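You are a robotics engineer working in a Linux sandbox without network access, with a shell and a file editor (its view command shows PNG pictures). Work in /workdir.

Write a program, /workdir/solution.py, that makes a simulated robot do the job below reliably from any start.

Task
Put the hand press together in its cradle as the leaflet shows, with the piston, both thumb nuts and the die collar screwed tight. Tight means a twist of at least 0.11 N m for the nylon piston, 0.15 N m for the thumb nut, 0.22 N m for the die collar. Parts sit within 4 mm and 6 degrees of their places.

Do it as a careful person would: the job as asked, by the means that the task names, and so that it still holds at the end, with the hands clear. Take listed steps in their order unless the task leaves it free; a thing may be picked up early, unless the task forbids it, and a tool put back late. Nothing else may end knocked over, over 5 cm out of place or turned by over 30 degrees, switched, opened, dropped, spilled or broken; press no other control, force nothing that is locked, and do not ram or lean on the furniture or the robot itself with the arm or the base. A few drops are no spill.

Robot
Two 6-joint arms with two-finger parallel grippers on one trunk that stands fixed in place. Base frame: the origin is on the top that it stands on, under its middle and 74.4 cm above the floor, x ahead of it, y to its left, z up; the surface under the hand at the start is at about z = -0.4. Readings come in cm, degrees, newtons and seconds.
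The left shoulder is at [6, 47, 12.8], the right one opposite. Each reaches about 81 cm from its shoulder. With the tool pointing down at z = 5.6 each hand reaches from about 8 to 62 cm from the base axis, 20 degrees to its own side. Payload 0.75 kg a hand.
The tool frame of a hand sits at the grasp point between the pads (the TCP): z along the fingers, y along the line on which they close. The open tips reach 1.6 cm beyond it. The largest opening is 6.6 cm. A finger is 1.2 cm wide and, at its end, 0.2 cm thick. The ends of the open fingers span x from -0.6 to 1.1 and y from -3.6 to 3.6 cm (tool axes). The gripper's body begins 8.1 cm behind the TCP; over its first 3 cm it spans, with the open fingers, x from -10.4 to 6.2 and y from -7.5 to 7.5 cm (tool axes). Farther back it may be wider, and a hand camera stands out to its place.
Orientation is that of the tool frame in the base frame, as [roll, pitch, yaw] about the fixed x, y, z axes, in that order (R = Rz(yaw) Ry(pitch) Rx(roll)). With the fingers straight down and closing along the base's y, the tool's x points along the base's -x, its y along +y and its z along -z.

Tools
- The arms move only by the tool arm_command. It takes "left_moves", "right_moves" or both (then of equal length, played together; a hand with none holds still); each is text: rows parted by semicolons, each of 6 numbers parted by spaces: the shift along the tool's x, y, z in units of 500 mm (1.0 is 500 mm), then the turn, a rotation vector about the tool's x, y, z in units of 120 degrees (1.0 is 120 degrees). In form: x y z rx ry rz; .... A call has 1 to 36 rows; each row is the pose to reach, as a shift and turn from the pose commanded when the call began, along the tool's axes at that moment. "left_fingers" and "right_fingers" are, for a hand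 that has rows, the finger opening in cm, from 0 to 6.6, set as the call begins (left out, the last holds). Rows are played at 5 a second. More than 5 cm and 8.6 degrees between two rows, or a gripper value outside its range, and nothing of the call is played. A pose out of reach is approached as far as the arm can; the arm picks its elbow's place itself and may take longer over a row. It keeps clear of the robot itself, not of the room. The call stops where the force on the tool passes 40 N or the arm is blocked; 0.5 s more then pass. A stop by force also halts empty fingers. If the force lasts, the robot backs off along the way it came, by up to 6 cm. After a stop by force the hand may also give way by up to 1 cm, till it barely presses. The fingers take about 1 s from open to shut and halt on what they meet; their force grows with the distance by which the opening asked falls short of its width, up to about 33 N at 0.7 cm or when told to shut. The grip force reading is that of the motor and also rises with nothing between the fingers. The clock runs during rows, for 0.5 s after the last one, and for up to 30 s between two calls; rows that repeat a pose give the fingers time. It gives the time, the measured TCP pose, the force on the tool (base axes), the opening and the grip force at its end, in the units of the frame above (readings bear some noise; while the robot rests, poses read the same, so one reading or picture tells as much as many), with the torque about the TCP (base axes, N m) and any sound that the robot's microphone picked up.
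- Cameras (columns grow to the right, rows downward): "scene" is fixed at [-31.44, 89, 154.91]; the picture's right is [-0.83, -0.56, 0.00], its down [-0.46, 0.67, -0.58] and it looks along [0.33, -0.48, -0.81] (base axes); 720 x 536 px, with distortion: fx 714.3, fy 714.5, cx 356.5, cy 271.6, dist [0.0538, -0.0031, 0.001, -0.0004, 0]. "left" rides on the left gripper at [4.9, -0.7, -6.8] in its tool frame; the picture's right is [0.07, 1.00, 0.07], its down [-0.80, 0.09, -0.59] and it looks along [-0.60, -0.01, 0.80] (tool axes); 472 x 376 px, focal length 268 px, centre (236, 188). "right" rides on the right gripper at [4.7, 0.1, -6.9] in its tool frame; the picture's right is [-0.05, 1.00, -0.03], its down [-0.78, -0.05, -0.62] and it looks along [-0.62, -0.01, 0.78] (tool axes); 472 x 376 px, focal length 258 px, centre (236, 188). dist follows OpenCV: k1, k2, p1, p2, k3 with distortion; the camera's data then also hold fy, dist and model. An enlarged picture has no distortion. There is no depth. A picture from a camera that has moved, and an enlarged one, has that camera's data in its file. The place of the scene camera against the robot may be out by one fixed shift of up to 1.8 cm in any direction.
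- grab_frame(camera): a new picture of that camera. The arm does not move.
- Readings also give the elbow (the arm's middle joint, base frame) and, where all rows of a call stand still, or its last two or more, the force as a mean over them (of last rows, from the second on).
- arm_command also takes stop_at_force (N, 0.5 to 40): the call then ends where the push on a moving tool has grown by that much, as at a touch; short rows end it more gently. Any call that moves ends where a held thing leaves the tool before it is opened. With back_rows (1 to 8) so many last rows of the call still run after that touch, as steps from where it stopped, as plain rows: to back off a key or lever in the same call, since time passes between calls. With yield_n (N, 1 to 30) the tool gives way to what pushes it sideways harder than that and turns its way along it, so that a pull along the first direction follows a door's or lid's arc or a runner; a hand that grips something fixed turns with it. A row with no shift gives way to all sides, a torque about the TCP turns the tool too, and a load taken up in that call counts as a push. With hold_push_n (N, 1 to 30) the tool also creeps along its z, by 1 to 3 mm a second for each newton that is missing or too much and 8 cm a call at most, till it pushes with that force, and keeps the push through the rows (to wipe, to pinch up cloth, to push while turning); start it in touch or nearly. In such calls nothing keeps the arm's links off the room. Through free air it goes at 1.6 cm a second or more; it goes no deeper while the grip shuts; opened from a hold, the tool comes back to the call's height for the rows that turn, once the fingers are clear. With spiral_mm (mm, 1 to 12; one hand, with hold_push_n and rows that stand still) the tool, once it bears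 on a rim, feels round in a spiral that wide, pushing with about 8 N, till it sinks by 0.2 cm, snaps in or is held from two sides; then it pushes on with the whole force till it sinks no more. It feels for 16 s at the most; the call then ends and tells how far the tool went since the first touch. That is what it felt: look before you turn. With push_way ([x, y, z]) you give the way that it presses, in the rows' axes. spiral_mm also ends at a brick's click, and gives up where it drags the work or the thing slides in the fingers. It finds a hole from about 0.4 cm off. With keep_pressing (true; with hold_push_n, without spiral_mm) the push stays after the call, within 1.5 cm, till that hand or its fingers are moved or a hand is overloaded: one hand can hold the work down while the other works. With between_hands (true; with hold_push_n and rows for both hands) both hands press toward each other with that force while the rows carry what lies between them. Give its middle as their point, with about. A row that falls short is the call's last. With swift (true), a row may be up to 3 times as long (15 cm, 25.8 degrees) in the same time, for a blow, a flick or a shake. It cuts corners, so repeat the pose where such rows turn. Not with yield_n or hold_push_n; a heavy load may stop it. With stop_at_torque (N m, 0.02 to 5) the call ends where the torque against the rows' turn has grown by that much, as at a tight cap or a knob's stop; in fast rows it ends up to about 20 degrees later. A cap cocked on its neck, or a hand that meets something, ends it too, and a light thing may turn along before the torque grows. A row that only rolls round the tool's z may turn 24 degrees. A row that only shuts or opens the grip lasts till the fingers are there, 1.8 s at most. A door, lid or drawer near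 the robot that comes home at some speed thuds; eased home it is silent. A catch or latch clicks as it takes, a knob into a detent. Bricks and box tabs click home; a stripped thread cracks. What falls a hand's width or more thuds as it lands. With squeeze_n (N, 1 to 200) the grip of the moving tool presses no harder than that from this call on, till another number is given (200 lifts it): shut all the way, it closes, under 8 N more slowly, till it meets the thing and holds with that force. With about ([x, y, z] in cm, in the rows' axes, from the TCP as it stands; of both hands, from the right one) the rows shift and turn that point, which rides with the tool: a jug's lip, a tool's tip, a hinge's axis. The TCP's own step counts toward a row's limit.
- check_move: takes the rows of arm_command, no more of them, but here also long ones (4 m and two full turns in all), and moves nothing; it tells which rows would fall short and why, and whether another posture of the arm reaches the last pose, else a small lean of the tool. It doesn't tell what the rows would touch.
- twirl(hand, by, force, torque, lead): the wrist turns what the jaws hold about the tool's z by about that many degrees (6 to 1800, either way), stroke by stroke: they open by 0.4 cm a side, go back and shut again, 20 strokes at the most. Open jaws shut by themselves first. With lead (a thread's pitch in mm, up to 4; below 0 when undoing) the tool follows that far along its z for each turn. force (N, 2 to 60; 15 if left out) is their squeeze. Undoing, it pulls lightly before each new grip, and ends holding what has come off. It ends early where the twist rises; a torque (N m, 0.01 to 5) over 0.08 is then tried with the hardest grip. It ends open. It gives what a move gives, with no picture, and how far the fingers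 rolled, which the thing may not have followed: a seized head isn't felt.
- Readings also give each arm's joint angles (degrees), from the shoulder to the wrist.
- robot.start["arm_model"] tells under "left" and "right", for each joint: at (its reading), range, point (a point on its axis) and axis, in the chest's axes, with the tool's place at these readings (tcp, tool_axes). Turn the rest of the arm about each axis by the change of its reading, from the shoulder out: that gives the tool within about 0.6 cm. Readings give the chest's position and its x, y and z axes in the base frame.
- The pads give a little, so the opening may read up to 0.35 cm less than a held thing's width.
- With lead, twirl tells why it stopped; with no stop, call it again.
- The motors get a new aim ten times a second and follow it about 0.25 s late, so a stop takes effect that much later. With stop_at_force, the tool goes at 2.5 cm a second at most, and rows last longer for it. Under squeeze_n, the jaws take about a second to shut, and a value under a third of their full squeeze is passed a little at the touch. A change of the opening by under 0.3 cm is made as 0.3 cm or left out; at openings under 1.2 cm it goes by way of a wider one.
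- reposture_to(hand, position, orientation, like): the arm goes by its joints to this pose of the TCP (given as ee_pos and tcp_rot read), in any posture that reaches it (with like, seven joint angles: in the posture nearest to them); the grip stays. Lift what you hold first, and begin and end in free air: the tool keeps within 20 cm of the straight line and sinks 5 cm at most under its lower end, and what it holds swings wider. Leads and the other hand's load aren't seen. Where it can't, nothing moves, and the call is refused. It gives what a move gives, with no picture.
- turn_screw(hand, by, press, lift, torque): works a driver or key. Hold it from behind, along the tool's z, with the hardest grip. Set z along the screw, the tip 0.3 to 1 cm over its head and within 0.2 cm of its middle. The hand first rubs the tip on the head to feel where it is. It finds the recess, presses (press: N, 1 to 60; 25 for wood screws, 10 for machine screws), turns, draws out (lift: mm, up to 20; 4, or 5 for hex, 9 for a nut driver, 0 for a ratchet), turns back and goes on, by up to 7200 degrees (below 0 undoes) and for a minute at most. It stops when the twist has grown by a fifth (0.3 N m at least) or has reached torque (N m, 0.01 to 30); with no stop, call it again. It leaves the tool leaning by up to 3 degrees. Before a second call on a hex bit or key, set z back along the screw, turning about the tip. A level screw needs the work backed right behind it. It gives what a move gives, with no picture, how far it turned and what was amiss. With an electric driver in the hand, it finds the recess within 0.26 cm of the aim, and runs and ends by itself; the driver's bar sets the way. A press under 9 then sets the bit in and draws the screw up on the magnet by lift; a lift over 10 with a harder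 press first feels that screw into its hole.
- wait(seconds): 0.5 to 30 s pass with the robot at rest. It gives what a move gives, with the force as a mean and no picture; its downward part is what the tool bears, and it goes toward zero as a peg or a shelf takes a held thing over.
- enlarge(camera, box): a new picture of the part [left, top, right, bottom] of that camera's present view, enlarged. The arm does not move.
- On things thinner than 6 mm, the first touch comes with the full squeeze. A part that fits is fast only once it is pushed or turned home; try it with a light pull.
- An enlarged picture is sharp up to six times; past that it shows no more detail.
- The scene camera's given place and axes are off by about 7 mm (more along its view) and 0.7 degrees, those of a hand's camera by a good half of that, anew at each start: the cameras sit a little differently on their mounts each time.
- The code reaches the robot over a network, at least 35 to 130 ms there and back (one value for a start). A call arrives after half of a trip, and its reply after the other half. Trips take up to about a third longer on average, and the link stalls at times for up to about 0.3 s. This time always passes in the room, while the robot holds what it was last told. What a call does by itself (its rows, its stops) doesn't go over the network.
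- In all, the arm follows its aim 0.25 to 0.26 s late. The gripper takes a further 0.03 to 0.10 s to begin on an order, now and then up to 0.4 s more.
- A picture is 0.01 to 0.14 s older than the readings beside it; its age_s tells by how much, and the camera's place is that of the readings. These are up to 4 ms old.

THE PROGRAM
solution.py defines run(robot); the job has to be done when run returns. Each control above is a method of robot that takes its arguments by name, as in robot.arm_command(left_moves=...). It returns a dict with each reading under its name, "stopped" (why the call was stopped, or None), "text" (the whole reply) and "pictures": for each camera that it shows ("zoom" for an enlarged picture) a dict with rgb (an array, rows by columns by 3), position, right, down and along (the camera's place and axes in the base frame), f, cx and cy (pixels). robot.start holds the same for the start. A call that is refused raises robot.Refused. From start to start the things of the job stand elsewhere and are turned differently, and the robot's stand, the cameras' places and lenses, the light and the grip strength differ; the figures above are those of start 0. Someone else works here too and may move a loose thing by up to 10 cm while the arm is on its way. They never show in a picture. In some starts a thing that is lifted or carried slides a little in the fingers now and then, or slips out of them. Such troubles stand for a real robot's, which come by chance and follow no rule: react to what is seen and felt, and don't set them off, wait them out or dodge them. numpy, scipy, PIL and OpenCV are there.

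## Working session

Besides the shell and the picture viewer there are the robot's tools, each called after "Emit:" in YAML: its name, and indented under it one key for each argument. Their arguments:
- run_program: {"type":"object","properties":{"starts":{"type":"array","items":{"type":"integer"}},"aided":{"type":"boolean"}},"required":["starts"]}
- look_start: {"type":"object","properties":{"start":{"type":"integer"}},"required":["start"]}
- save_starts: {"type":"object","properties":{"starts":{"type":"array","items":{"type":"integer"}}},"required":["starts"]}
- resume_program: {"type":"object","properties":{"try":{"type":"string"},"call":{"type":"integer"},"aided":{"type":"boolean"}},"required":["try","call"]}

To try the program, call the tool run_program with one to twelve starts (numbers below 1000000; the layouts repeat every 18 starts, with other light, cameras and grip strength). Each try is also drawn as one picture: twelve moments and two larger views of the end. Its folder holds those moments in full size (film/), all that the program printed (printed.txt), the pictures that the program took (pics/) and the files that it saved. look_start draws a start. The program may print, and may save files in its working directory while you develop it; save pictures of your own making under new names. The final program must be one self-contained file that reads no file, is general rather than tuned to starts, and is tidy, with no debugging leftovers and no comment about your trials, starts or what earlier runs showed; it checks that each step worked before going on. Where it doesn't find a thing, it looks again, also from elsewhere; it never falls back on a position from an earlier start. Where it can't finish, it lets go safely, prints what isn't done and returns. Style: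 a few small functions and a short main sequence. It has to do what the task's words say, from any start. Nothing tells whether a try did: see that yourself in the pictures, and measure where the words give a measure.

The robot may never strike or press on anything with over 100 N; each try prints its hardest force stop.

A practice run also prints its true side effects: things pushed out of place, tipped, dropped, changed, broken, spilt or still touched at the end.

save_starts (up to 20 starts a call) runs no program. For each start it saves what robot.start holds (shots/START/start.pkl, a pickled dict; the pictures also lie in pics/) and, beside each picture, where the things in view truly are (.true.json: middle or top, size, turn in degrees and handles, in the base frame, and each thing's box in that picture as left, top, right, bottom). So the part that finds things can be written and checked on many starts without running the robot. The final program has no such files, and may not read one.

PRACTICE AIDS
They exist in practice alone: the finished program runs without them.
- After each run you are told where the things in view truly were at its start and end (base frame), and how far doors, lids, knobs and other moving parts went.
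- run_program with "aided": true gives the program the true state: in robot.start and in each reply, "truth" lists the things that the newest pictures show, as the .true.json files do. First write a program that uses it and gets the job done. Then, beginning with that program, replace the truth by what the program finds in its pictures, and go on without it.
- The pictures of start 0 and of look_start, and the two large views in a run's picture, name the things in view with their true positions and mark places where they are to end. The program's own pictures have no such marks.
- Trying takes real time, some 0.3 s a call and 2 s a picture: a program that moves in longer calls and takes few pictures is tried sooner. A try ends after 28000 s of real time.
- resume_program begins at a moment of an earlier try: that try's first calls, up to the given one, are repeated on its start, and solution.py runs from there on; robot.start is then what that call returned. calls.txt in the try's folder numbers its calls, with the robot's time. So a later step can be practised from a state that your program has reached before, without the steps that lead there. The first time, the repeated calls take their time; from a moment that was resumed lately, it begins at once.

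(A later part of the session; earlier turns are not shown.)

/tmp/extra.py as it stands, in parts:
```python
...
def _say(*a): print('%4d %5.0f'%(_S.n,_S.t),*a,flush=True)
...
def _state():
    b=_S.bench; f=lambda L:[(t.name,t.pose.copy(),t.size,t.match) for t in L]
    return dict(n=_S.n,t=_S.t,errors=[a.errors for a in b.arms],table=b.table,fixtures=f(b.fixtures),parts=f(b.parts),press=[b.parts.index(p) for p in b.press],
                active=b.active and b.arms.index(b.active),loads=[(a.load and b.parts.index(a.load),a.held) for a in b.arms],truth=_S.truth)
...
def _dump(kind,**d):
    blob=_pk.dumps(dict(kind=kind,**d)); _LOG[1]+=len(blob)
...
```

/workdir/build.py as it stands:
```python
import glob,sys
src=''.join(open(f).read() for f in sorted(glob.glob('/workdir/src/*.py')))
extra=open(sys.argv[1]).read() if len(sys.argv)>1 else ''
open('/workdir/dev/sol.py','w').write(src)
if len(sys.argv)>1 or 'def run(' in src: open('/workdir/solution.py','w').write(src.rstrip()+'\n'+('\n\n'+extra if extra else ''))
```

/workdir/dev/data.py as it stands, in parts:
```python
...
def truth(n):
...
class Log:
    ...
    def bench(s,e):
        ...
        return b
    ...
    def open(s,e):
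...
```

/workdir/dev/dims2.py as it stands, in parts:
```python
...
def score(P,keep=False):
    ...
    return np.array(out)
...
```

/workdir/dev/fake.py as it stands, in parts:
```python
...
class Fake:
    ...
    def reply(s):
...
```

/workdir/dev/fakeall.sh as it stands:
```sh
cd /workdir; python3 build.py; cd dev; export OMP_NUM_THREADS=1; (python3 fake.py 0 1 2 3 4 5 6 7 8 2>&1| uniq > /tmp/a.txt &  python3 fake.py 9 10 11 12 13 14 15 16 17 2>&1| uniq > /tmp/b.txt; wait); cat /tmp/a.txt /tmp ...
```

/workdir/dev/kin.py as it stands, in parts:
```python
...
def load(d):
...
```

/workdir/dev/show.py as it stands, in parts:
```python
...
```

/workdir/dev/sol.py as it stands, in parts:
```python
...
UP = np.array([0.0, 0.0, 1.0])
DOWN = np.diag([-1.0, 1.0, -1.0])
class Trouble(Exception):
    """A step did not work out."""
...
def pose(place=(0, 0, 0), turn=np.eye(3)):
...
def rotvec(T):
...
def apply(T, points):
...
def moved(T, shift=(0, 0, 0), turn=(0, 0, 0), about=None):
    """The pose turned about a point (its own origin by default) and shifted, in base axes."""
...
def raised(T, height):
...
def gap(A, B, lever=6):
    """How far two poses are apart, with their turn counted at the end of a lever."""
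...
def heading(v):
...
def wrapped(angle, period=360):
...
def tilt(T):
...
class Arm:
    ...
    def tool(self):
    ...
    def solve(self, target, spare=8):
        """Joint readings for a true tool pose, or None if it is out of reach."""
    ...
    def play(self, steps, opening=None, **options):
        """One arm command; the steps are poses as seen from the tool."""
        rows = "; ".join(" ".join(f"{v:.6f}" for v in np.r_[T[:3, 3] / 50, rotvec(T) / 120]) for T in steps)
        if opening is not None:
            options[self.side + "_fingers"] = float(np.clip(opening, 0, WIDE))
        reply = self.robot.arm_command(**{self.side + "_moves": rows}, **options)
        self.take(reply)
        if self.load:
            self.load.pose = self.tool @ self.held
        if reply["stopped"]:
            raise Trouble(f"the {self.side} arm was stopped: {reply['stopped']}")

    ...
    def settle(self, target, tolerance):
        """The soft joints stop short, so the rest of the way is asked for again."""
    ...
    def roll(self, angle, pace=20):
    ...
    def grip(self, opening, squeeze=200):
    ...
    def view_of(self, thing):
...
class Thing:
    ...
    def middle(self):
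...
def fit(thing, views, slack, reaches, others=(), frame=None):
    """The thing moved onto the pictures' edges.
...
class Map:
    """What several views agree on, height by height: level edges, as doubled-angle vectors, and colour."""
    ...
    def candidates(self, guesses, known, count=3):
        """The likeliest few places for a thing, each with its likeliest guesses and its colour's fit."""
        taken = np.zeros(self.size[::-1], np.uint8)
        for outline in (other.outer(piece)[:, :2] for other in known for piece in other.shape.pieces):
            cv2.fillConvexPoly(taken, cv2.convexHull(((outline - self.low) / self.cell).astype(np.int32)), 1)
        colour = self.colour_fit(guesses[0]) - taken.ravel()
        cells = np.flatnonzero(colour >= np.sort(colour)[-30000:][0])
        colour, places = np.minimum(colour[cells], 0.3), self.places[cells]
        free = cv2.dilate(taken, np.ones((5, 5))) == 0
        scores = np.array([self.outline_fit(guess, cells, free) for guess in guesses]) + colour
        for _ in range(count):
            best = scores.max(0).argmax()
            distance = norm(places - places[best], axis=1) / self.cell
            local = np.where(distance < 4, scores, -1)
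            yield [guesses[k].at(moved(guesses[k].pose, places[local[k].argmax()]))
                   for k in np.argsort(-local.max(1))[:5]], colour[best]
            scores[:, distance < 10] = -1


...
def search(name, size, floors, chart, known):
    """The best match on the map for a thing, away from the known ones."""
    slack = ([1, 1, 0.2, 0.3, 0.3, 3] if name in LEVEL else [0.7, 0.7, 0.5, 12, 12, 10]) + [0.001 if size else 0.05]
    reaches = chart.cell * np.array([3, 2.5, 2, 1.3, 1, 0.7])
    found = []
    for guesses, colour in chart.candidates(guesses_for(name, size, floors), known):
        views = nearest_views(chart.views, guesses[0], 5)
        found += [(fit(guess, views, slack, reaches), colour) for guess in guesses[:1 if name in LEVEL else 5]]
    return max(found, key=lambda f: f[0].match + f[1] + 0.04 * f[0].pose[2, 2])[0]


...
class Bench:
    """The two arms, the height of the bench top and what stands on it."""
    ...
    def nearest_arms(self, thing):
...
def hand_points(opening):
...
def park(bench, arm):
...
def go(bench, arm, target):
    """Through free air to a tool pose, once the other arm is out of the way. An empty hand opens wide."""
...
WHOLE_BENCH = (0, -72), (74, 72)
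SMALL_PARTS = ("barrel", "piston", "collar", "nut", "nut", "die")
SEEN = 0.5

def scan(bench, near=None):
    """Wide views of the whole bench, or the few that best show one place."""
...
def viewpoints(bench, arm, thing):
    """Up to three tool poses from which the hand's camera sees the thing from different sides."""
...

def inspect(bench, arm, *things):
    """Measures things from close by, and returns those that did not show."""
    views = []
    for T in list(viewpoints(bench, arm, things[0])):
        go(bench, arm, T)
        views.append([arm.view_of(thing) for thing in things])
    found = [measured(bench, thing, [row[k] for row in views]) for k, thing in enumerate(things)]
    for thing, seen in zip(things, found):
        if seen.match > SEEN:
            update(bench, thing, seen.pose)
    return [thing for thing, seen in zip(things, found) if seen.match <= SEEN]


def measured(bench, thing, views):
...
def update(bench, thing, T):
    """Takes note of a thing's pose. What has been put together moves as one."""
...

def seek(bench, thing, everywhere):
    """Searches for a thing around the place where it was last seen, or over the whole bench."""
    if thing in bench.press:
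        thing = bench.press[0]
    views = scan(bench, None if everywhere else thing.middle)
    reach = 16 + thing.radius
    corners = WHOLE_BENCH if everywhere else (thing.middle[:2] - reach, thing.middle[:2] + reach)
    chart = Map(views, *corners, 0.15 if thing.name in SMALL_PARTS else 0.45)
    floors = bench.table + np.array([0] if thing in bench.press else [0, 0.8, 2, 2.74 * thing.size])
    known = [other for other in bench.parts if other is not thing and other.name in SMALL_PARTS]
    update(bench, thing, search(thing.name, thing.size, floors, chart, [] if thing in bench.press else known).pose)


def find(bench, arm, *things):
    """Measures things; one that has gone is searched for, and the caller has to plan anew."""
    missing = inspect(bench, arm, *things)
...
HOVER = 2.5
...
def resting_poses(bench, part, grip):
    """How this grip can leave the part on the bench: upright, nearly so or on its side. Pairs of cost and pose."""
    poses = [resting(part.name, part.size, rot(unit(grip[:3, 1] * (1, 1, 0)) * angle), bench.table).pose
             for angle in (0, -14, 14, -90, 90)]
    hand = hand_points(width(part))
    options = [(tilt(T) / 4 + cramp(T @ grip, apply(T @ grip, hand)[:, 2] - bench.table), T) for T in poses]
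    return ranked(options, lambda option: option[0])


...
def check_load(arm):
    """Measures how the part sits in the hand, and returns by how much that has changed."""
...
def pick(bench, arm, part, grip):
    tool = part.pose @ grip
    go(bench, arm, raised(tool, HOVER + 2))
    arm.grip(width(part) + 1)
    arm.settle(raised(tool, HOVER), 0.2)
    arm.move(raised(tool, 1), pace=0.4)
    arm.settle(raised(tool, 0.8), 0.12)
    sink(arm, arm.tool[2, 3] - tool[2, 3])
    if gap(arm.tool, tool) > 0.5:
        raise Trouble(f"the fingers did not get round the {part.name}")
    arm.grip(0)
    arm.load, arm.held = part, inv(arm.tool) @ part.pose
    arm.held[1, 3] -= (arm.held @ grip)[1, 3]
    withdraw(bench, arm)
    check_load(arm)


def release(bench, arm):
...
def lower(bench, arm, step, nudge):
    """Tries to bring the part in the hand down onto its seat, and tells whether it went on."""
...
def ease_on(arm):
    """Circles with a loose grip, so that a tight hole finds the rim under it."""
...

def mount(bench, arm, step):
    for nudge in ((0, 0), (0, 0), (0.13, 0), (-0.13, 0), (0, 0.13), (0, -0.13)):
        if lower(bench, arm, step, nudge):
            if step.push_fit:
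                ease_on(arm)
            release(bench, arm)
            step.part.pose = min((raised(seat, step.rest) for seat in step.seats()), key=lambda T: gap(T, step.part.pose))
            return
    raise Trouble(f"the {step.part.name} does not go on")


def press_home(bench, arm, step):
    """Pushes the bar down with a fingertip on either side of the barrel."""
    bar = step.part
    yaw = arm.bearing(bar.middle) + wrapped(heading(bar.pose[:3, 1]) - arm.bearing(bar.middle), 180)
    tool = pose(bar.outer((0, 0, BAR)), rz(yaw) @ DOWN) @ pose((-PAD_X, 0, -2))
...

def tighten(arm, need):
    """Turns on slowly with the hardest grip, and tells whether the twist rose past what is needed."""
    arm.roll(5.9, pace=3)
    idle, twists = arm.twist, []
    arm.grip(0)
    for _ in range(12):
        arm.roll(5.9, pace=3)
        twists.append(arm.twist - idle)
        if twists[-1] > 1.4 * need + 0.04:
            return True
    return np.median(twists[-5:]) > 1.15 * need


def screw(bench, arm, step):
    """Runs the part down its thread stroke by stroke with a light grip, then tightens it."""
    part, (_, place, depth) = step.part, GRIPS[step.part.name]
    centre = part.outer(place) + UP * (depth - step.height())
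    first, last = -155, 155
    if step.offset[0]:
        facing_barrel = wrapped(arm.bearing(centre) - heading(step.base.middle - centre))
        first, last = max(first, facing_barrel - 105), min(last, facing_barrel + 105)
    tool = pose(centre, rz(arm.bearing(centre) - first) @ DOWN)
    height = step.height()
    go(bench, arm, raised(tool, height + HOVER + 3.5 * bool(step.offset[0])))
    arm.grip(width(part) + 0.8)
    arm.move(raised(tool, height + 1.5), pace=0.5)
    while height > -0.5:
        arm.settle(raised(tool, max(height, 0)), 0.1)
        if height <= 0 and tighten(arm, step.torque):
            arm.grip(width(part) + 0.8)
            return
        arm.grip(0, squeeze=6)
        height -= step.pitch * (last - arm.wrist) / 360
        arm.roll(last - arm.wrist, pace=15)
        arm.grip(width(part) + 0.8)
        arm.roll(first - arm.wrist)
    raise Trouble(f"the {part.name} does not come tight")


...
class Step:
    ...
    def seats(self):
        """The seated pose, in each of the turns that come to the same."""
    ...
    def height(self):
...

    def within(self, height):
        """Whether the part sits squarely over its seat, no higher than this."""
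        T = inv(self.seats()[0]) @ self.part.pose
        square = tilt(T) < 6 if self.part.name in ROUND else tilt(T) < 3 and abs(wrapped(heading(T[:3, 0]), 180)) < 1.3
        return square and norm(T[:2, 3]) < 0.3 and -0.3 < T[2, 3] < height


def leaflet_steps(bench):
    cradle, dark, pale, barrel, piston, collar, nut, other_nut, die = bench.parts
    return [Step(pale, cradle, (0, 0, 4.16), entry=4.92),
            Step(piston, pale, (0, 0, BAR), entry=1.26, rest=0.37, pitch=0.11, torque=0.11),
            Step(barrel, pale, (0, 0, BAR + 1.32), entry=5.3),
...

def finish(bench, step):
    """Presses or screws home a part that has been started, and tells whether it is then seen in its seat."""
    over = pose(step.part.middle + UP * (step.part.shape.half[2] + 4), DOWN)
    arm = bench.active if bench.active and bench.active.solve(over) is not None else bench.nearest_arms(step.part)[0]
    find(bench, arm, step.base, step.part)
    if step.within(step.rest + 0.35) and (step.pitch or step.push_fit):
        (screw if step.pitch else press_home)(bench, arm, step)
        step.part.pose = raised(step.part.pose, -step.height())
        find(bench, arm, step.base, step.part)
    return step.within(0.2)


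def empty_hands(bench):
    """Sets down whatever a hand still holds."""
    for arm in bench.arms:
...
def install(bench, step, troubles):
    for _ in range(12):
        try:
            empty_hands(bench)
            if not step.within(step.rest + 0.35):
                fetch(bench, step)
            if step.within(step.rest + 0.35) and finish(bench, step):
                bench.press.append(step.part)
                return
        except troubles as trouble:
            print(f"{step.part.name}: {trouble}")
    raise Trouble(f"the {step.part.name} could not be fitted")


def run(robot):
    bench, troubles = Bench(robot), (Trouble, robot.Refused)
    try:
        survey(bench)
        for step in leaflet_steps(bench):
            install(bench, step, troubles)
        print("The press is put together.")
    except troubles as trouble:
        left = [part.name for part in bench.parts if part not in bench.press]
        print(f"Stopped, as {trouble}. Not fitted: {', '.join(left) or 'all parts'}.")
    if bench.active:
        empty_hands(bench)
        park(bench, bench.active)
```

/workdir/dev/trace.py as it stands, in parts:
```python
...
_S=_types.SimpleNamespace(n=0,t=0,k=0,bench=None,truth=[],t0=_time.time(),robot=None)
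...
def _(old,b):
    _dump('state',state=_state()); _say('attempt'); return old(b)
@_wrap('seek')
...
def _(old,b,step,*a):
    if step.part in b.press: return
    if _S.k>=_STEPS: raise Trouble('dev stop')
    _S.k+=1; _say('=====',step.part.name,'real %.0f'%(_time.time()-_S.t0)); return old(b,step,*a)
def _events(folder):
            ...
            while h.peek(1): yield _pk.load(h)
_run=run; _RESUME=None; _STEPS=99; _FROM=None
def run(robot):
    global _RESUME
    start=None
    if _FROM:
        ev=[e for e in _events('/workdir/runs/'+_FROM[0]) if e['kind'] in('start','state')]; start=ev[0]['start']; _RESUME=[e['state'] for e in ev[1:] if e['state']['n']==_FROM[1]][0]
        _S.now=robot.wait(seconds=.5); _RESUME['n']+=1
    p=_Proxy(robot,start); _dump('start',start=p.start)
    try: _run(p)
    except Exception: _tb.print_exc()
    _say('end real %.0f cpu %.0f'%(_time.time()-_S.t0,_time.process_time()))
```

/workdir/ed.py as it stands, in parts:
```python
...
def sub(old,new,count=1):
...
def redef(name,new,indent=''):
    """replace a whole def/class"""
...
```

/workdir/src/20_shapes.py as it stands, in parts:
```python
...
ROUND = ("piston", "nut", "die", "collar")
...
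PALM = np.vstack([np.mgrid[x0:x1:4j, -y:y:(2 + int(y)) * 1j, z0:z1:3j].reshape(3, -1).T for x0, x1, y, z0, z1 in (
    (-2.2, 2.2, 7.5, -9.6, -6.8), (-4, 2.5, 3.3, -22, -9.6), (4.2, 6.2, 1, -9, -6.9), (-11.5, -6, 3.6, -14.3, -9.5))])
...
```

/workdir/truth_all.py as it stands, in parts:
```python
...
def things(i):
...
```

```bash
cd /workdir; python3 - <<'E'
from ed import *
sub('''        """The likeliest few places for a thing, each with its likeliest guesses and its colour's fit."""''',
    '''        """The likeliest few places for a thing, each with its likeliest guesses and a score."""''')
sub('''for k in np.argsort(-local.max(1))[:5]], colour[best]''','''for k in np.argsort(-local.max(1))[:5]], (colour[best] + local.max()) / 2''')
sub('''    for guesses, colour in chart.candidates''','''    for guesses, score in chart.candidates''')
sub('''slack, reaches), colour) for guess''','''slack, reaches), score) for guess''')
sub("SEEN = 0.5","SEEN = 0.33")
redef('inspect','''
def inspect(bench, arm, *things):
    """Measures those of the things that show from close by, and tells whether the first one did."""
    views = []
    for T in list(viewpoints(bench, arm, things[0])):
        go(bench, arm, T)
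        views.append([arm.view_of(thing) for thing in things])
    found = [measured(bench, thing, [row[k] for row in views]) for k, thing in enumerate(things)]
    for thing, seen in zip(things, found):
        if seen.match > SEEN:
            update(bench, thing, seen.pose)
    return found[0].match > SEEN
''')
redef('seek','''
def seek(bench, thing, everywhere):
    """Searches for a thing around the place where it was last seen, or over the whole bench."""
    known = bench.fixtures[:1]
    if thing in bench.press:
        thing, floors = bench.press[0], [bench.table]
    else:
        known += [other for other in bench.parts if other is not thing and other.name in SMALL_PARTS]
        floors = bench.table + np.array([0, 0.8, 2, 2.74 * thing.size])
    views = scan(bench, None if everywhere else thing.middle)
    reach = 16 + thing.radius
    corners = WHOLE_BENCH if everywhere else (thing.middle[:2] - reach, thing.middle[:2] + reach)
    chart = Map(views, *corners, 0.15 if thing.name in SMALL_PARTS else 0.45)
    update(bench, thing, search(thing.name, thing.size, floors, chart, known).pose)
''')
redef('find','''
def find(bench, arm, thing, *nearby):
    """Measures a thing. If it has gone it is searched for, and the caller has to plan anew."""
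    if not inspect(bench, arm, thing, *nearby):
        thing.misses += 1
        seek(bench, thing, everywhere=thing.misses % 2 == 0)
        raise Trouble(f"the {thing.name} was not where it was expected")
    thing.misses = 0
''')
sub('''        if reply["stopped"]:
''','''        if reply["stopped"] and (self.load or "left the tool" not in reply["stopped"]):
''')
sub("options = [(tilt(T) / 4 + cramp","options = [(tilt(T) / 2 + cramp")
sub('''    arm.settle(raised(tool, HOVER), 0.2)
''','''    arm.settle(raised(tool, HOVER), 0.2)
    seen = measured(bench, part, [arm.view_of(part)])
    if seen.match < 0.8 * SEEN or norm((seen.middle - part.middle)[:2]) > 0.4:
        raise Trouble(f"the {part.name} has moved")
''')
redef('mount','''
def mount(bench, arm, step):
    part = step.part
    for nudge in ((0, 0), (0, 0), (0.13, 0), (-0.13, 0), (0, 0.13), (0, -0.13)):
        if lower(bench, arm, step, nudge):
            place = min((raised(seat, step.rest) for seat in step.seats()), key=lambda T: gap(T, part.pose))
            if step.push_fit:
                ease_on(arm)
            if step.push_fit or part.name == "barrel":
                square_up(arm, place)
            release(bench, arm)
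            part.pose = place
            return
    raise Trouble(f"the {part.name} does not go on")
''')
sub('''def mount(bench, arm, step):''','''def square_up(arm, place):
    """Turns the part in the hand about its own axis, and levels it, to suit its place."""
    for _ in range(3):
        check_load(arm)
        T = arm.load.pose
        turn = rotvec(place @ inv(T))
        rise = np.cross(np.radians(turn), arm.tool[:3, 3] - T[:3, 3])[2]
        if abs(turn[2]) < 0.6 and abs(rise) < 0.25:
            return
        arm.settle(moved(arm.tool, UP * rise, UP * turn, T[:3, 3]), 0.06 + arm.load.radius / 200)


def mount(bench, arm, step):''')
redef('tighten','''
def tighten(arm, need):
    """Turns on slowly with the hardest grip, and tells whether the twist rose past what is needed."""
    arm.roll(2.9)
    idle, twists = arm.twist, []
    arm.grip(0)
    for _ in range(20):
        arm.roll(2.9)
        twists.append(arm.twist - idle)
        if twists[-1] > 1.4 * need + 0.04:
            return True
    return np.median(twists[-5:]) > 1.15 * need
''')
sub('''        arm.grip(0, squeeze=6)
        height -= step.pitch * (last - arm.wrist) / 360
        arm.roll(last - arm.wrist, pace=15)
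''','''        arm.grip(0, squeeze=6 if height > 0 else 12)
        arm.roll(last - arm.wrist, pace=15)
        height -= step.pitch * (arm.wrist - first) / 360
''')
redef('within','''
    def within(self, height):
        """Whether the part sits squarely over its seat, no higher than this."""
        T = inv(self.seats()[0]) @ self.part.pose
        in_line = self.part.name in ROUND or abs(wrapped(heading(T[:3, 0]), 180)) < (4 if self.push_fit and T[2, 3] < 5 else 1.3)
        level = tilt(T) < (8 if self.part.name in ROUND or height > 1 else 3)
        return in_line and level and norm(T[:2, 3]) < 0.35 and -0.35 < T[2, 3] < height

    def begun(self):
        return self.within(self.rest + 0.4 if self.pitch or self.push_fit else 0.25)
''','    ')
redef('finish','''
def finish(bench, step):
    """Presses or screws home a part that has been begun, and tells whether it is then seen in its seat."""
    over = pose(step.part.middle + UP * (step.part.shape.half[2] + 4), DOWN)
    arm = bench.active if bench.active and bench.active.solve(over) is not None else bench.nearest_arms(step.part)[0]
    find(bench, arm, step.part, step.base)
    if step.pitch or step.push_fit:
        if not step.begun():
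            return False
        (screw if step.pitch else press_home)(bench, arm, step)
        step.part.pose = raised(step.part.pose, -step.height())
        find(bench, arm, step.part, step.base)
    return step.within(0.25)
''')
sub("if not step.within(step.rest + 0.35):","if not step.begun():")
sub("if step.within(step.rest + 0.35) and finish","if step.begun() and finish")
sub('''    if bench.active:
        empty_hands(bench)
        park(bench, bench.active)''','''    for tidy_up in (empty_hands, lambda bench: bench.active and park(bench, bench.active)):
        try:
            tidy_up(bench)
        except troubles as trouble:
            print(f"While clearing the hands: {trouble}.")''')
sub('''    _dump('state',state=_state()); _say('attempt'); return old(b)''','''    _dump('state',state=_state()); _say('attempt'); _S.tries+=1
    if _S.tries>_TRIES: raise SystemError('dev abort')
    return old(b)''')
sub("_S.k+=1; _say(","_S.tries=0; _S.k+=1; _say(")
sub("_STEPS=99;","_STEPS=99; _TRIES=6; _S.tries=0;")
sub("    except Exception: _tb.print_exc()","    except SystemError: _say('DEV ABORT')\n    except Exception: _tb.print_exc()")
E
bash dev/fakeall.sh
```

```text
L0 t1113 c550 cpu12 L:pale (1 views of pale bar) R:pist/45 s3.9 (1 views of piston) >(15,-27) R:pist (1 views of piston) R:barr (1 views of barrel) L:dark (1 views of dark bar) R:nut (1 views of nut) R:nut (1 views of nut) R:die (1 views of die) R:coll (1 views of collar) OK
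L1 t1430 c694 cpu25 L:pale (1 views of pale bar) R:pist/90 (1 views of piston) >(45,-30)t90 R:pist/65 (1 views of piston) >(12,-9) L:pist (1 views of piston) R:barr (1 views of barrel) [room 0.9 [ 37.6 -17.6   8.4]->[11.9 -2.7  8.6]] >(12,-3) [room 0.9 [11.9 -2.7  5.2]->[ 24. -44.  26.]] L:barr (1 views of barrel) L:dark (1 views of dark bar) R:nut (1 views of nut) [room 0.8 [ 20.6 -24.1   5. ]->[11.9 -2.7  5.3]] >(12,-3) [room 0.9 [11.9 -2.7  2.9]->[ 24. -44.  26.]] L:nut (1 views of nut) R:nut/20 (1 views of nut) >(12,-21) R:nut (1 views of nut) R:die (1 views of die) [room 0.9 [ 25.  -34.5 
L2 t1152 c571 cpu13 L:pale (1 views of pale bar) >(15,-12) R:pale s4.5 (1 views of pale bar) R:pist/55 (1 views of piston) >(18,-30) R:pist (1 views of piston) R:barr (1 views of barrel) L:dark (1 views of dark bar) >(15,-12) R:dark s4.4 (1 views of dark bar) R:nut (1 views of nut) R:nut (1 views of nut) R:die (1 views of die) R:coll (1 views of collar) OK
L3 t1180 c570 cpu15 L:pale (1 views of pale bar) >(12,-6) R:pale s4.3 (1 views of pale bar) R:pist/65 (1 views of piston) >(21,-24) R:pist (1 views of piston) R:barr (1 views of barrel) L:dark (1 views of dark bar) >(12,-6) R:dark s4.3 (1 views of dark bar) R:nut (1 views of nut) R:nut (1 views of nut) R:die (1 views of die) R:coll (1 views of collar) OK
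L4 t1136 c570 cpu13 L:pale (1 views of pale bar) >(15,-9) R:pale s4.6 (1 views of pale bar) R:pist/65 (1 views of piston) >(24,-39) R:pist (1 views of piston) R:barr (1 views of barrel) L:dark (1 views of dark bar) >(15,-9) R:dark s4.6 (1 views of dark bar) R:nut (1 views of nut) R:nut (1 views of nut) R:die (1 views of die) R:coll (1 views of collar) OK
L5 t1352 c630 cpu21 L:pale (1 views of pale bar) R:pist/65 s3.1 (1 views of piston) [room 0.6 [ 45.4 -32.9   7.8]->[14.7 -3.3  7.4]] >(15,-3) L:pist (1 views of piston) R:barr (1 views of barrel) >(15,-0) L:barr (1 views of barrel) L:dark (1 views of dark bar) R:nut (1 views of nut) R:nut (1 views of nut) >(15,-0) L:nut (1 views of nut) R:die (1 views of die) >(15,-0) L:die (1 views of die) R:coll (1 views of collar) >(15,-0) L:coll (1 views of collar) OK
L6 t1159 c582 cpu13 L:pale (1 views of pale bar) >(15,-9) R:pale s4.5 (1 views of pale bar) R:pist/55 s3.8 (1 views of piston) >(18,-30) R:pist (1 views of piston) R:barr (1 views of barrel) L:dark (1 views of dark bar) >(15,-9) R:dark s4.5 (1 views of dark bar) R:nut (1 views of nut) R:nut (1 views of nut) R:die (1 views of die) R:coll (1 views of collar) OK
L7 t1124 c545 cpu12 L:pale (1 views of pale bar) R:pist/65 s3.1 (1 views of piston) >(21,-30) R:pist (1 views of piston) R:barr (1 views of barrel) L:dark (1 views of dark bar) R:nut (1 views of nut) R:nut (1 views of nut) R:die (1 views of die) R:coll (1 views of collar) OK
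L8 t1303 c616 cpu20 L:pale (1 views of pale bar) R:pist/55 (1 views of piston) >(12,-3) L:pist (1 views of piston) R:barr (1 views of barrel) >(12,-3) L:barr (1 views of barrel) L:dark (1 views of dark bar) R:nut (1 views of nut) [room 0.9 [ 32.2 -25.5   6.1]->[11.9 -2.7  5.4]] >(12,-3) [room 0.9 [11.9 -2.7  3. ]->[ 24. -44.  26.]] L:nut (1 views of nut) R:nut (1 views of nut) R:die/35 s3.7 (1 views of die) >(15,-3) L:die (1 views of die) R:coll (1 views of collar) [room 0.6 [ 31.  -35.8   5.3]->[11.9 -2.7  5.2]] >(12,-3) [room 0.9 [11.9 -2.7  2.8]->[ 24. -44.  26.]] L:coll (1 views of collar)
L9 t1217 c582 cpu17 L:pale (1 views of pale bar) R:pist/90 (1 views of piston) >(45,-42)t90 R:pist/65 s3.6 (1 views of piston) >(45,-42) R:pist (1 views of piston) R:barr (1 views of barrel) [room 0.9 [ 39.  -32.1   9.1]->[11.9 -2.7  7.3]] >(12,-3) [room 0.9 [11.9 -2.7  3.9]->[ 24. -44.  26.]] L:barr (1 views of barrel) L:dark (1 views of dark bar) R:nut (1 views of nut) R:nut (1 views of nut) [room 0.9 [ 37.1 -37.9   5.9]->[11.9 -2.7  4.1]] >(12,-3) [room 0.9 [11.9 -2.7  1.7]->[ 24. -44.  26.]] L:nut (1 views of nut) R:die (1 views of die) R:coll (1 views of collar) OK
L10 t1393 c683 cpu21 L:pale (1 views of pale bar) R:pist/65 s3.2 (1 views of piston) >(15,-0) L:pist (1 views of piston) R:barr (1 views of barrel) >(15,-0) L:barr (1 views of barrel) L:dark (1 views of dark bar) R:nut (1 views of nut) >(15,-0) L:nut (1 views of nut) R:nut/20 (1 views of nut) >(15,-0) L:nut (1 views of nut) R:die (1 views of die) >(15,-0) L:die (1 views of die) R:coll (1 views of collar) >(15,-0) L:coll (1 views of collar) OK
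L11 t1126 c542 cpu12 L:pale (1 views of pale bar) R:pist/55 (1 views of piston) >(18,-30) R:pist (1 views of piston) R:barr (1 views of barrel) L:dark (1 views of dark bar) R:nut (1 views of nut) R:nut (1 views of nut) R:die (1 views of die) R:coll (1 views of collar) OK
L12 t1326 c622 cpu24 L:pale (1 views of pale bar) R:pist/90 (1 views of piston) >(18,-30)t90 R:pist/55 s3.9 (1 views of piston) >(18,-30) R:pist (1 views of piston) R:barr (1 views of barrel) >(15,-0) L:barr (1 views of barrel) L:dark (1 views of dark bar) R:nut (1 views of nut) R:nut (1 views of nut) >(15,-0) L:nut (1 views of nut) R:die (1 views of die) >(15,-0) L:die (1 views of die) R:coll (1 views of collar) >(15,-0) L:coll (1 views of collar) OK
L13 t1319 c624 cpu21 L:pale (1 views of pale bar) R:pist/45 s7.3 (1 views of piston) >(18,-0) L:pist (1 views of piston) R:barr (1 views of barrel) >(15,-0) L:barr (1 views of barrel) L:dark (1 views of dark bar) R:nut (1 views of nut) >(15,-0) L:nut (1 views of nut) R:nut/35 (1 views of nut) >(12,-24) R:nut (1 views of nut) R:die (1 views of die) >(15,-0) L:die (1 views of die) R:coll (1 views of collar) >(15,-0) L:coll (1 views of collar) OK
L14 t1168 c580 cpu14 L:pale s3.3 (1 views of pale bar) >(12,-15) R:pale s4.4 (1 views of pale bar) R:pist/55 (1 views of piston) >(42,-27) R:pist (1 views of piston) R:barr (1 views of barrel) L:dark (1 views of dark bar) >(12,-15) R:dark s4.4 (1 views of dark bar) R:nut (1 views of nut) R:nut (1 views of nut) R:die (1 views of die) R:coll s3.5 (1 views of collar) OK
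L15 t1176 c557 cpu14 L:pale (1 views of pale bar) R:pist/45 s4.1 (1 views of piston) >(15,-27) R:pist (1 views of piston) R:barr (1 views of barrel) L:dark (1 views of dark bar) R:nut (1 views of nut) R:nut (1 views of nut) R:die (1 views of die) R:coll/20 (1 views of collar) >(15,-27) R:coll (1 views of collar) OK
Traceback (most recent call last):
  File "/workdir/dev/fake.py", line 62, in <module>
    for n in map(int,sys.argv[1:]): play(108+n)
                                    ~~~~^^^^^^^
  File "/workdir/dev/fake.py", line 59, in play
    t=time.time(); sol.run(rb); print(f'L{n%18} t{rb.t:.0f} c{rb.calls} cpu{time.time()-t:.0f}',' '.join(log),flush=True)
                   ~~~~~~~^^^^
  File "/workdir/dev/sol.py", line 1304, in run
    install(bench, step, troubles)
    ~~~~~~~^^^^^^^^^^^^^^^^^^^^^^^
  File "/workdir/dev/sol.py", line 1290, in install
    fetch(bench, step)
    ~~~~~^^^^^^^^^^^^^
  File "/workdir/dev/sol.py", line 1249, in fetch
    stage(bench, arms[0], builder, step)
    ~~~~~^^^^^^^^^^^^^^^^^^^^^^^^^^^^^^^
  File "/workdir/dev/sol.py", line 1232, in stage
    find(bench, arm, part)
    ~~~~^^^^^^^^^^^^^^^^^^
  File "/workdir/dev/sol.py", line 895, in find
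    seek(bench, thing, everywhere=thing.misses % 2 == 0)
    ~~~~^^^^^^^^^^^^^^^^^^^^^^^^^^^^^^^^^^^^^^^^^^^^^^^^
  File "/workdir/dev/sol.py", line 884, in seek
    views = scan(bench, None if everywhere else thing.middle)
  File "/workdir/dev/sol.py", line 812, in scan
    views.append(arm.wide_view())
                 ~~~~~~~~~~~~~^^
  File "/workdir/dev/sol.py", line 400, in wide_view
    tiles = [[self.picture((i * w, j * h, i * w + w, j * h + h)) for i in (0, 1)] for j in (0, 1)]
              ~~~~~~~~~~~~^^^^^^^^^^^^^^^^^^^^^^^^^^^^^^^^^^^^^^
  File "/workdir/dev/sol.py", line 395, in picture
    return self.robot.enlarge(camera=self.side, box=[float(b) for b in box])["pictures"]["zoom"]
           ^^^^^^^^^^^^^^^^^^
AttributeError: 'Fake' object has no attribute 'enlarge'
```

```bash
cd /workdir/dev; cat > t_x.py <<'E'
from data import *
D=sum([pickle.load(open(f'/workdir/runs/032_start{k}/probe.pkl','rb')) for k in(0,1)],[])
b=Bench(types.SimpleNamespace(start=pickle.load(open('/workdir/dev/cal/start108.pkl','rb')))); A={a.side:a for a in b.arms}
bad=np.array(['no clear posture' in t or ('row 12' in t or ', 12' in t) and 'body' in t for s,T,q,t in D])
sets={'axis':np.linspace((0,0,1.5),(0,0,-20),12),'fing':hand_points(6.6)[len(PALM):],'rail':PALM[(abs(PALM[:,0])<2.3)&(PALM[:,2]>-9.7)],'hous':PALM[PALM[:,0]<-5],'all':hand_points(6.6)}
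for top in (5,13,20,30):
  for n,P in sets.items():
    d=np.array([np.hypot(norm((W:=apply(T,P))[:,:2]-A[s].pivots[0,:2],axis=1),np.maximum(W[:,2]-top,0)).min() for s,T,q,t in D])
    print(top,n,'max bad %.1f'%d[bad].max(),'good below',(d[~bad]<d[bad].max()).sum(),'min good %.1f'%d[~bad].min())
V=[(norm(T[:2,3]-A[s].pivots[0,:2]),T[2,3],q[5]*A[s].sign,q[2],bd) for (s,T,q,t),bd in zip(D,bad) if tilt(T)>179 and norm(T[:2,3]-A[s].pivots[0,:2])<21]
print(np.array(sorted(V)).round(1).tolist())
for n in range(18):
    print(n,min((round(norm(np.abs(t['centre'][:2])-(6,47)),1),t['kind']) for t in truth(n) if t['kind']),end=' ')
E
python3 t_x.py
```

```text
5 axis max bad 43.5 good below 1184 min good 12.6
5 fing max bad 40.9 good below 1212 min good 9.7
5 rail max bad 42.7 good below 1218 min good 10.5
5 hous max bad 44.8 good below 1159 min good 8.4
5 all max bad 40.9 good below 1222 min good 8.4
13 axis max bad 43.5 good below 1185 min good 11.5
13 fing max bad 40.9 good below 1217 min good 7.7
13 rail max bad 42.6 good below 1219 min good 5.8
13 hous max bad 44.8 good below 1169 min good 3.4
13 all max bad 40.9 good below 1222 min good 3.4
20 axis max bad 43.5 good below 1185 min good 9.3
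20 fing max bad 40.9 good below 1217 min good 7.2
20 rail max bad 42.6 good below 1219 min good 5.0
20 hous max bad 44.8 good below 1169 min good 1.9
20 all max bad 40.9 good below 1222 min good 1.9
30 axis max bad 43.5 good below 1186 min good 9.0
30 fing max bad 40.9 good below 1217 min good 7.2
30 rail max bad 42.6 good below 1219 min good 5.0
30 hous max bad 44.8 good below 1169 min good 1.9
30 all max bad 40.9 good below 1222 min good 1.9
[[12.0, 1.4, 50.4, 163.1, 1.0], [12.0, 1.9, 72.6, 162.4, 1.0], [12.0, 3.3, 117.2, 160.6, 1.0], [12.1, 5.5, -83.5, 157.6, 1.0], [12.1, 5.1, 46.9, 158.1, 1.0], [12.2, 4.0, -107.2, 159.5, 1.0], [12.2, 3.8, 132.4, 159.8, 1.0], [12.4, 5.1, -79.5, 157.7, 1.0], [12.4, 7.5, 104.9, 154.3, 1.0], [12.6, 6.3, 9.6, 155.7, 0.0], [12.7, 7.4, -25.1, 154.0, 1.0], [12.8, 3.8, -153.7, 158.9, 1.0], [12.9, 7.5, -15.7, 153.6, 0.0], [12.9, 1.4, -121.8, 161.7, 1.0], [12.9, 2.2, 12.1, 160.7, 1.0], [12.9, 8.4, -123.2, 152.2, 1.0], [13.1, 5.4, 129.6, 156.4, 1.0], [13.1, 3.3, 115.2, 159.0, 1.0], [13.3, 9.3, -111.8, 150.3, 1.0], [13.3, 7.6, -81.5, 152.9, 1.0], [13.4, 3.4, -67.1, 158.5, 1.0], [13.5, 1.3, -31.0, 160.7, 1.0], [13.5, 6.5, -161.2, 154.3, 1.0], [13.6, 8.1, -117.4, 151.8, 1.0], [13.7, 3.1, -96.3, 158.3, 1.0], [13.7, 1.7, 43.2, 160.0, 1.0], [14.0, 8.0, 60.1, 151.4, 1.0], [14.0, 9.9, 53.3, 148.5, 1.0], [14.1, 3.5, 2.7, 157.3, 0.0], [14.1, 2.2, -24.4, 158.6, 1.0], [14.2, 9.7, 12.9, 148.6, 0.0], [14.2, 7.4, 49.5, 152.0, 1.0], [14.2, 1.8, -45.5, 159.0, 1.0], [14.4, 1.4, 141.1, 159.2, 1.0], [14.4, 6.6, 40.6, 152.9, 1.0], [14.5, 8.1, -160.0, 150.5, 0.0], [14.5, 4.1, -77.1, 156.0, 1.0], [14.5, 7.9, -85.6, 150.9, 1.0], [14.5, 9.2, 136.5, 149.0, 0.0], [14.6, 2.0, -39.7, 158.1, 1.0], [14.6, 6.4, -54.7, 152.8, 1.0], [14.7, 1.2, -92.5, 158.9, 1.0], [14.8, 7.7, 152.7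, 150.6, 0.0], [15.0, 4.1, 161.8, 155.1, 1.0], [15.0, 1.6, -54.6, 157.8, 1.0], [15.0, 4.8, -26.8, 154.2, 0.0], [15.2, 1.9, -127.2, 157.2, 1.0], [15.4, 5.2, 79.1, 153.2, 1.0], [15.4, 8.1, 48.8, 149.3, 0.0], [15.5, 5.0, 121.5, 153.3, 1.0], [15.5, 6.5, -64.6, 151.2, 1.0], [15.6, 8.0, 150.7, 149.2, 0.0], [15.6, 8.8, 58.3, 148.0, 0.0], [15.6, 6.7, -48.0, 150.8, 0.0], [15.7, 9.8, -96.0, 146.4, 0.0], [15.7, 6.9, 61.3, 150.5, 1.0], [15.9, 7.6, -20.0, 149.3, 0.0], [16.2, 8.4, 120.4, 147.8, 0.0], [16.3, 4.6, -131.2, 152.5, 1.0], [16.3, 6.2, 33.2, 150.4, 0.0], [16.3, 2.8, -30.2, 154.4, 0.0], [16.3, 1.4, -61.3, 155.8, 1.0], [16.5, 3.3, -159.5, 153.7, 1.0], [16.5, 1.1, 68.5, 155.7, 1.0], [16.6, 5.2, -149.7, 151.2, 0.0], [16.8, 9.7, -71.2, 144.9, 0.0], [16.9, 1.2, 53.3, 155.1, 1.0], [16.9, 9.9, -33.4, 144.5, 0.0], [17.0, 2.5, -134.0, 153.6, 1.0], [17.2, 8.1, 143.6, 146.7, 0.0], [17.2, 9.4, 67.6, 144.8, 0.0], [17.3, 7.6, -92.6, 147.1, 0.0], [17.3, 5.0, 79.7, 150.2, 0.0], [17.4, 1.3, 62.3, 153.9, 1.0], [17.4, 5.5, 166.4, 149.5, 0.0], [17.5, 6.5, 94.3, 148.3, 0.0], [17.6, 2.1, -9.7, 152.9, 0.0], [17.6, 2.7, 97.4, 152.4, 0.0], [17.6, 7.6, 3.1, 146.7, 0.0], [17.7, 8.6, 84.1, 145.1, 0.0], [17.7, 4.3, -118.6, 150.5, 0.0], [17.8, 4.1, -51.1, 150.5, 0.0], [17.8, 8.1, -27.5, 145.7, 0.0], [17.9, 4.4, -73.1, 150.0, 0.0], [18.0, 7.0, 46.7, 146.8, 0.0], [18.0, 4.7, -127.8, 149.5, 0.0], [18.2, 1.2, -89.4, 152.6, 0.0], [18.4, 6.6, 166.9, 146.7, 0.0], [18.5, 1.0, -5.7, 152.1, 0.0], [18.6, 4.4, 55.8, 148.9, 0.0], [18.7, 5.4, -136.9, 147.6, 0.0], [18.7, 3.4, 132.5, 149.7, 0.0], [18.7, 6.8, 51.6, 145.8, 0.0], [18.7, 6.3, -85.1, 146.4, 0.0], [18.8, 10.0, 103.6, 141.5, 0.0], [18.9, 2.7, -81.4, 150.1, 0.0], [18.9, 4.5, -28.3, 148.2, 0.0], [18.9, 7.1, -2.3, 145.2, 0.0], [18.9, 8.7, -8.3, 143.1, 0.0], [19.1,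 5.7, -74.7, 146.4, 0.0], [19.1, 3.0, 137.6, 149.4, 0.0], [19.3, 4.0, -165.5, 148.0, 0.0], [19.4, 4.4, -10.1, 147.4, 0.0], [19.4, 4.9, -111.1, 146.9, 0.0], [19.4, 8.4, -47.1, 142.7, 0.0], [19.5, 1.3, -137.7, 150.2, 0.0], [19.5, 8.2, 52.3, 142.8, 0.0], [19.5, 9.9, -41.2, 140.5, 0.0], [19.5, 3.2, 160.3, 148.4, 0.0], [19.6, 4.7, -115.9, 146.6, 0.0], [19.8, 1.3, -98.0, 149.6, 0.0], [19.9, 1.3, -10.7, 149.5, 0.0], [19.9, 9.3, 45.8, 140.7, 0.0], [19.9, 9.5, -57.6, 140.5, 0.0], [20.0, 8.3, 75.4, 141.9, 0.0], [20.0, 6.4, 87.0, 144.1, 0.0], [20.1, 1.9, 93.4, 148.5, 0.0], [20.2, 4.3, -32.6, 146.1, 0.0], [20.3, 1.4, 160.5, 148.6, 0.0], [20.4, 4.6, 7.4, 145.4, 0.0], [20.4, 1.3, -148.4, 148.4, 0.0], [20.4, 8.9, 37.3, 140.4, 0.0], [20.5, 1.1, -89.1, 148.4, 0.0], [20.6, 8.7, -105.7, 140.4, 0.0], [20.7, 7.8, -113.0, 141.4, 0.0], [20.8, 6.5, 38.4, 142.7, 0.0], [20.8, 5.3, -96.8, 144.1, 0.0], [20.8, 9.5, -27.9, 138.8, 0.0], [20.9, 6.4, 105.0, 142.5, 0.0], [21.0, 8.5, -23.6, 140.1, 0.0], [21.0, 2.7, -9.5, 146.3, 0.0], [21.0, 2.9, 164.5, 146.1, 0.0]]
0 (np.float64(23.2), 'die') 1 (np.float64(18.5), 'nut') 2 (np.float64(25.0), 'nut') 3 (np.float64(21.3), 'die') 4 (np.float64(30.1), 'piston') 5 (np.float64(20.3), 'pale bar') 6 (np.float64(27.4), 'die') 7 (np.float64(25.0), 'pale bar') 8 (np.float64(20.6), 'pale bar') 9 (np.float64(18.7), 'pale bar') 10 (np.float64(20.6), 'pale bar') 11 (np.float64(20.1), 'pale bar') 12 (np.float64(20.9), 'pale bar') 13 (np.float64(15.7), 'nut') 14 (np.float64(20.7), 'collar') 15 (np.float64(18.7), 'collar') 16 (np.float64(13.8), 'collar') 17 (np.float64(19.3), 'die') 
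```

```bash
cd /workdir/dev; cat > t_x.py <<'E'
from data import *
D=sum([pickle.load(open(f'/workdir/runs/032_start{k}/probe.pkl','rb')) for k in(0,1)],[])
b=Bench(types.SimpleNamespace(start=pickle.load(open('/workdir/dev/cal/start108.pkl','rb')))); A={a.side:a for a in b.arms}
isbad=lambda t:'no clear posture' in t or ('row 12' in t or ', 12' in t) and 'body' in t
print('trunk',sorted((round(float(norm(apply(T,hand_points(6.6))[:,:2],axis=1).min()),1),isbad(t)) for s,T,q,t in D if abs(T[1,3])<25)[:40])
D=[d for d in D if abs(d[1][1,3])>25 and apply(d[1],PALM)[:,2].min()>0]
bad=np.array([isbad(d[3]) for d in D])
sets={'axis':np.linspace((0,0,-8),(0,0,-20),12),'fing':hand_points(6.6)[len(PALM):],'rail':PALM[(abs(PALM[:,0])<2.3)&(PALM[:,2]>-9.7)],'hous':PALM[PALM[:,0]<-5],'cam':PALM[PALM[:,0]>4],'all':hand_points(6.6)}
for top in (0,4,8,13):
  for n,P in sets.items():
    d=np.array([np.hypot(norm((W:=apply(T,P))[:,:2]-A[s].pivots[0,:2],axis=1),np.maximum(W[:,2]-top,0)).min() for s,T,q,t in D])
    e=[((d<r)!=bad).sum() for r in np.arange(4,22,.25)]
    print(top,n,'max bad %.1f'%d[bad].max(),'good below',(d[~bad]<d[bad].max()).sum(),'min good %.1f'%d[~bad].min(),'best',min(e),4+.25*np.argmin(e))
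P=hand_points(6.6); W=np.array([apply(T,P)-A[s].pivots[0]*(1,1,0) for s,T,q,t in D]); best=[]
for hx in np.arange(5,14,.5):
  for hy in np.arange(5,14,.5):
    z=np.where((W[...,0]<hx)&(abs(W[...,1])<hy),W[...,2],99).min(1)
    best+=[(((z<top)!=bad).sum(),((z>=top)&bad).sum(),hx,hy,top) for top in range(6,22)]
print(bad.sum(),np.array(sorted(best)[:5]),np.array(sorted(x for x in best if x[1]==0)[:3]))
E
python3 t_x.py
```

```text
trunk [(0.2, True), (0.5, True), (0.6, True), (0.6, True), (0.8, True), (1.4, True), (1.8, True), (3.1, False), (3.2, False), (3.3, False), (3.3, True), (3.5, False), (3.8, False), (3.9, True), (4.0, False), (4.0, False), (4.4, False), (4.6, False), (4.6, False), (4.7, False), (4.8, False), (4.9, False), (5.2, False), (5.2, False), (5.2, False), (5.5, False), (5.5, False), (5.6, False), (5.8, False), (5.9, False), (6.0, False), (6.1, False), (6.1, False), (6.3, False), (6.4, False), (6.7, False), (6.9, False), (7.3, False), (7.3, False), (7.3, False)]
0 axis max bad 23.2 good below 117 min good 18.2 best 52 20.5
0 fing max bad 19.8 good below 271 min good 11.1 best 45 13.75
0 rail max bad 21.1 good below 286 min good 12.8 best 63 15.0
0 hous max bad 25.3 good below 260 min good 11.9 best 134 13.5
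0 cam max bad 26.0 good below 294 min good 12.7 best 114 17.25
0 all max bad 14.2 good below 59 min good 11.1 best 35 13.0
4 axis max bad 21.1 good below 118 min good 16.0 best 50 18.25
4 fing max bad 18.6 good below 269 min good 10.1 best 41 12.0
4 rail max bad 19.5 good below 296 min good 11.0 best 57 12.25
4 hous max bad 23.7 good below 283 min good 9.1 best 129 17.5
4 cam max bad 24.6 good below 305 min good 10.2 best 113 16.5
4 all max bad 12.5 good below 70 min good 9.1 best 40 11.25
8 axis max bad 19.6 good below 117 min good 14.0 best 53 17.5
8 fing max bad 18.1 good below 281 min good 8.8 best 44 11.0
8 rail max bad 17.9 good below 289 min good 8.7 best 53 10.75
8 hous max bad 23.6 good below 324 min good 6.2 best 122 15.25
8 cam max bad 23.4 good below 302 min good 8.2 best 108 15.75
8 all max bad 11.4 good below 83 min good 6.2 best 59 10.25
13 axis max bad 19.2 good below 135 min good 11.5 best 71 15.5
13 fing max bad 18.1 good below 288 min good 7.7 best 52 11.25
13 rail max bad 17.2 good below 286 min good 5.8 best 63 9.5
13 hous max bad 23.6 good below 355 min good 3.4 best 116 13.25
13 cam max bad 23.0 good below 302 min good 6.4 best 110 15.0
13 all max bad 11.4 good below 122 min good 3.4 best 75 8.5
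154 [[38.  28.  10.   8.5  9. ]
 [39.  20.  10.5  8.5  9. ]
 [40.  25.  10.   9.   9. ]
 [42.  12.  10.5  9.5  9. ]
 [42.  20.  10.   9.5  9. ]] [[111.    0.   11.    9.5  13. ]
 [116.    0.   10.5   9.5  15. ]
 [116.    0.   11.   10.   13. ]]
```

```bash
cd /workdir/dev; cat > t_x.py <<'E'
from data import *
import collections
D=sum([pickle.load(open(f'/workdir/runs/032_start{k}/probe.pkl','rb')) for k in(0,1)],[])
print(collections.Counter(('no clear posture' in t,'another posture' in t,('row 12' in t or ', 12' in t),'body' in t) for s,T,q,t in D))
print([t for s,T,q,t in D if 'no clear' not in t and 'body' in t and ('row 12' in t or ', 12' in t)][:5])
print([(t['kind'],t['centre']) for n in (13,16) for t in truth(n) if t['kind'] in('nut','collar')])
E
python3 t_x.py
```

```text
Counter({(False, False, False, False): 1156, (True, False, True, True): 172, (False, True, True, False): 68, (False, True, True, True): 3, (True, False, True, False): 1})
["right hand would fall short: row 12 (row 12: the arm would meet the robot's body; short by 1.9 cm and 324.0 degrees; another posture of the arm reaches the last pose)", "right hand would fall short: row 11, 12 (row 11: the arm would meet the robot's body; short by 0.9 cm and 157.0 degrees; another posture of the arm reaches the last pose)", "right hand would fall short: row 12 (row 12: the arm would meet the robot's body; short by 0.5 cm and 132.0 degrees; another posture of the arm reaches the last pose)"]
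[('nut', [24.2, -20.9, 1.4]), ('nut', [18.0, -36.9, 0.7]), ('collar', [28.4, -33.6, 1.5]), ('nut', [25.5, -46.4, 0.4]), ('nut', [19.6, -16.8, 1.1]), ('collar', [16.7, -38.3, 0.4])]
```

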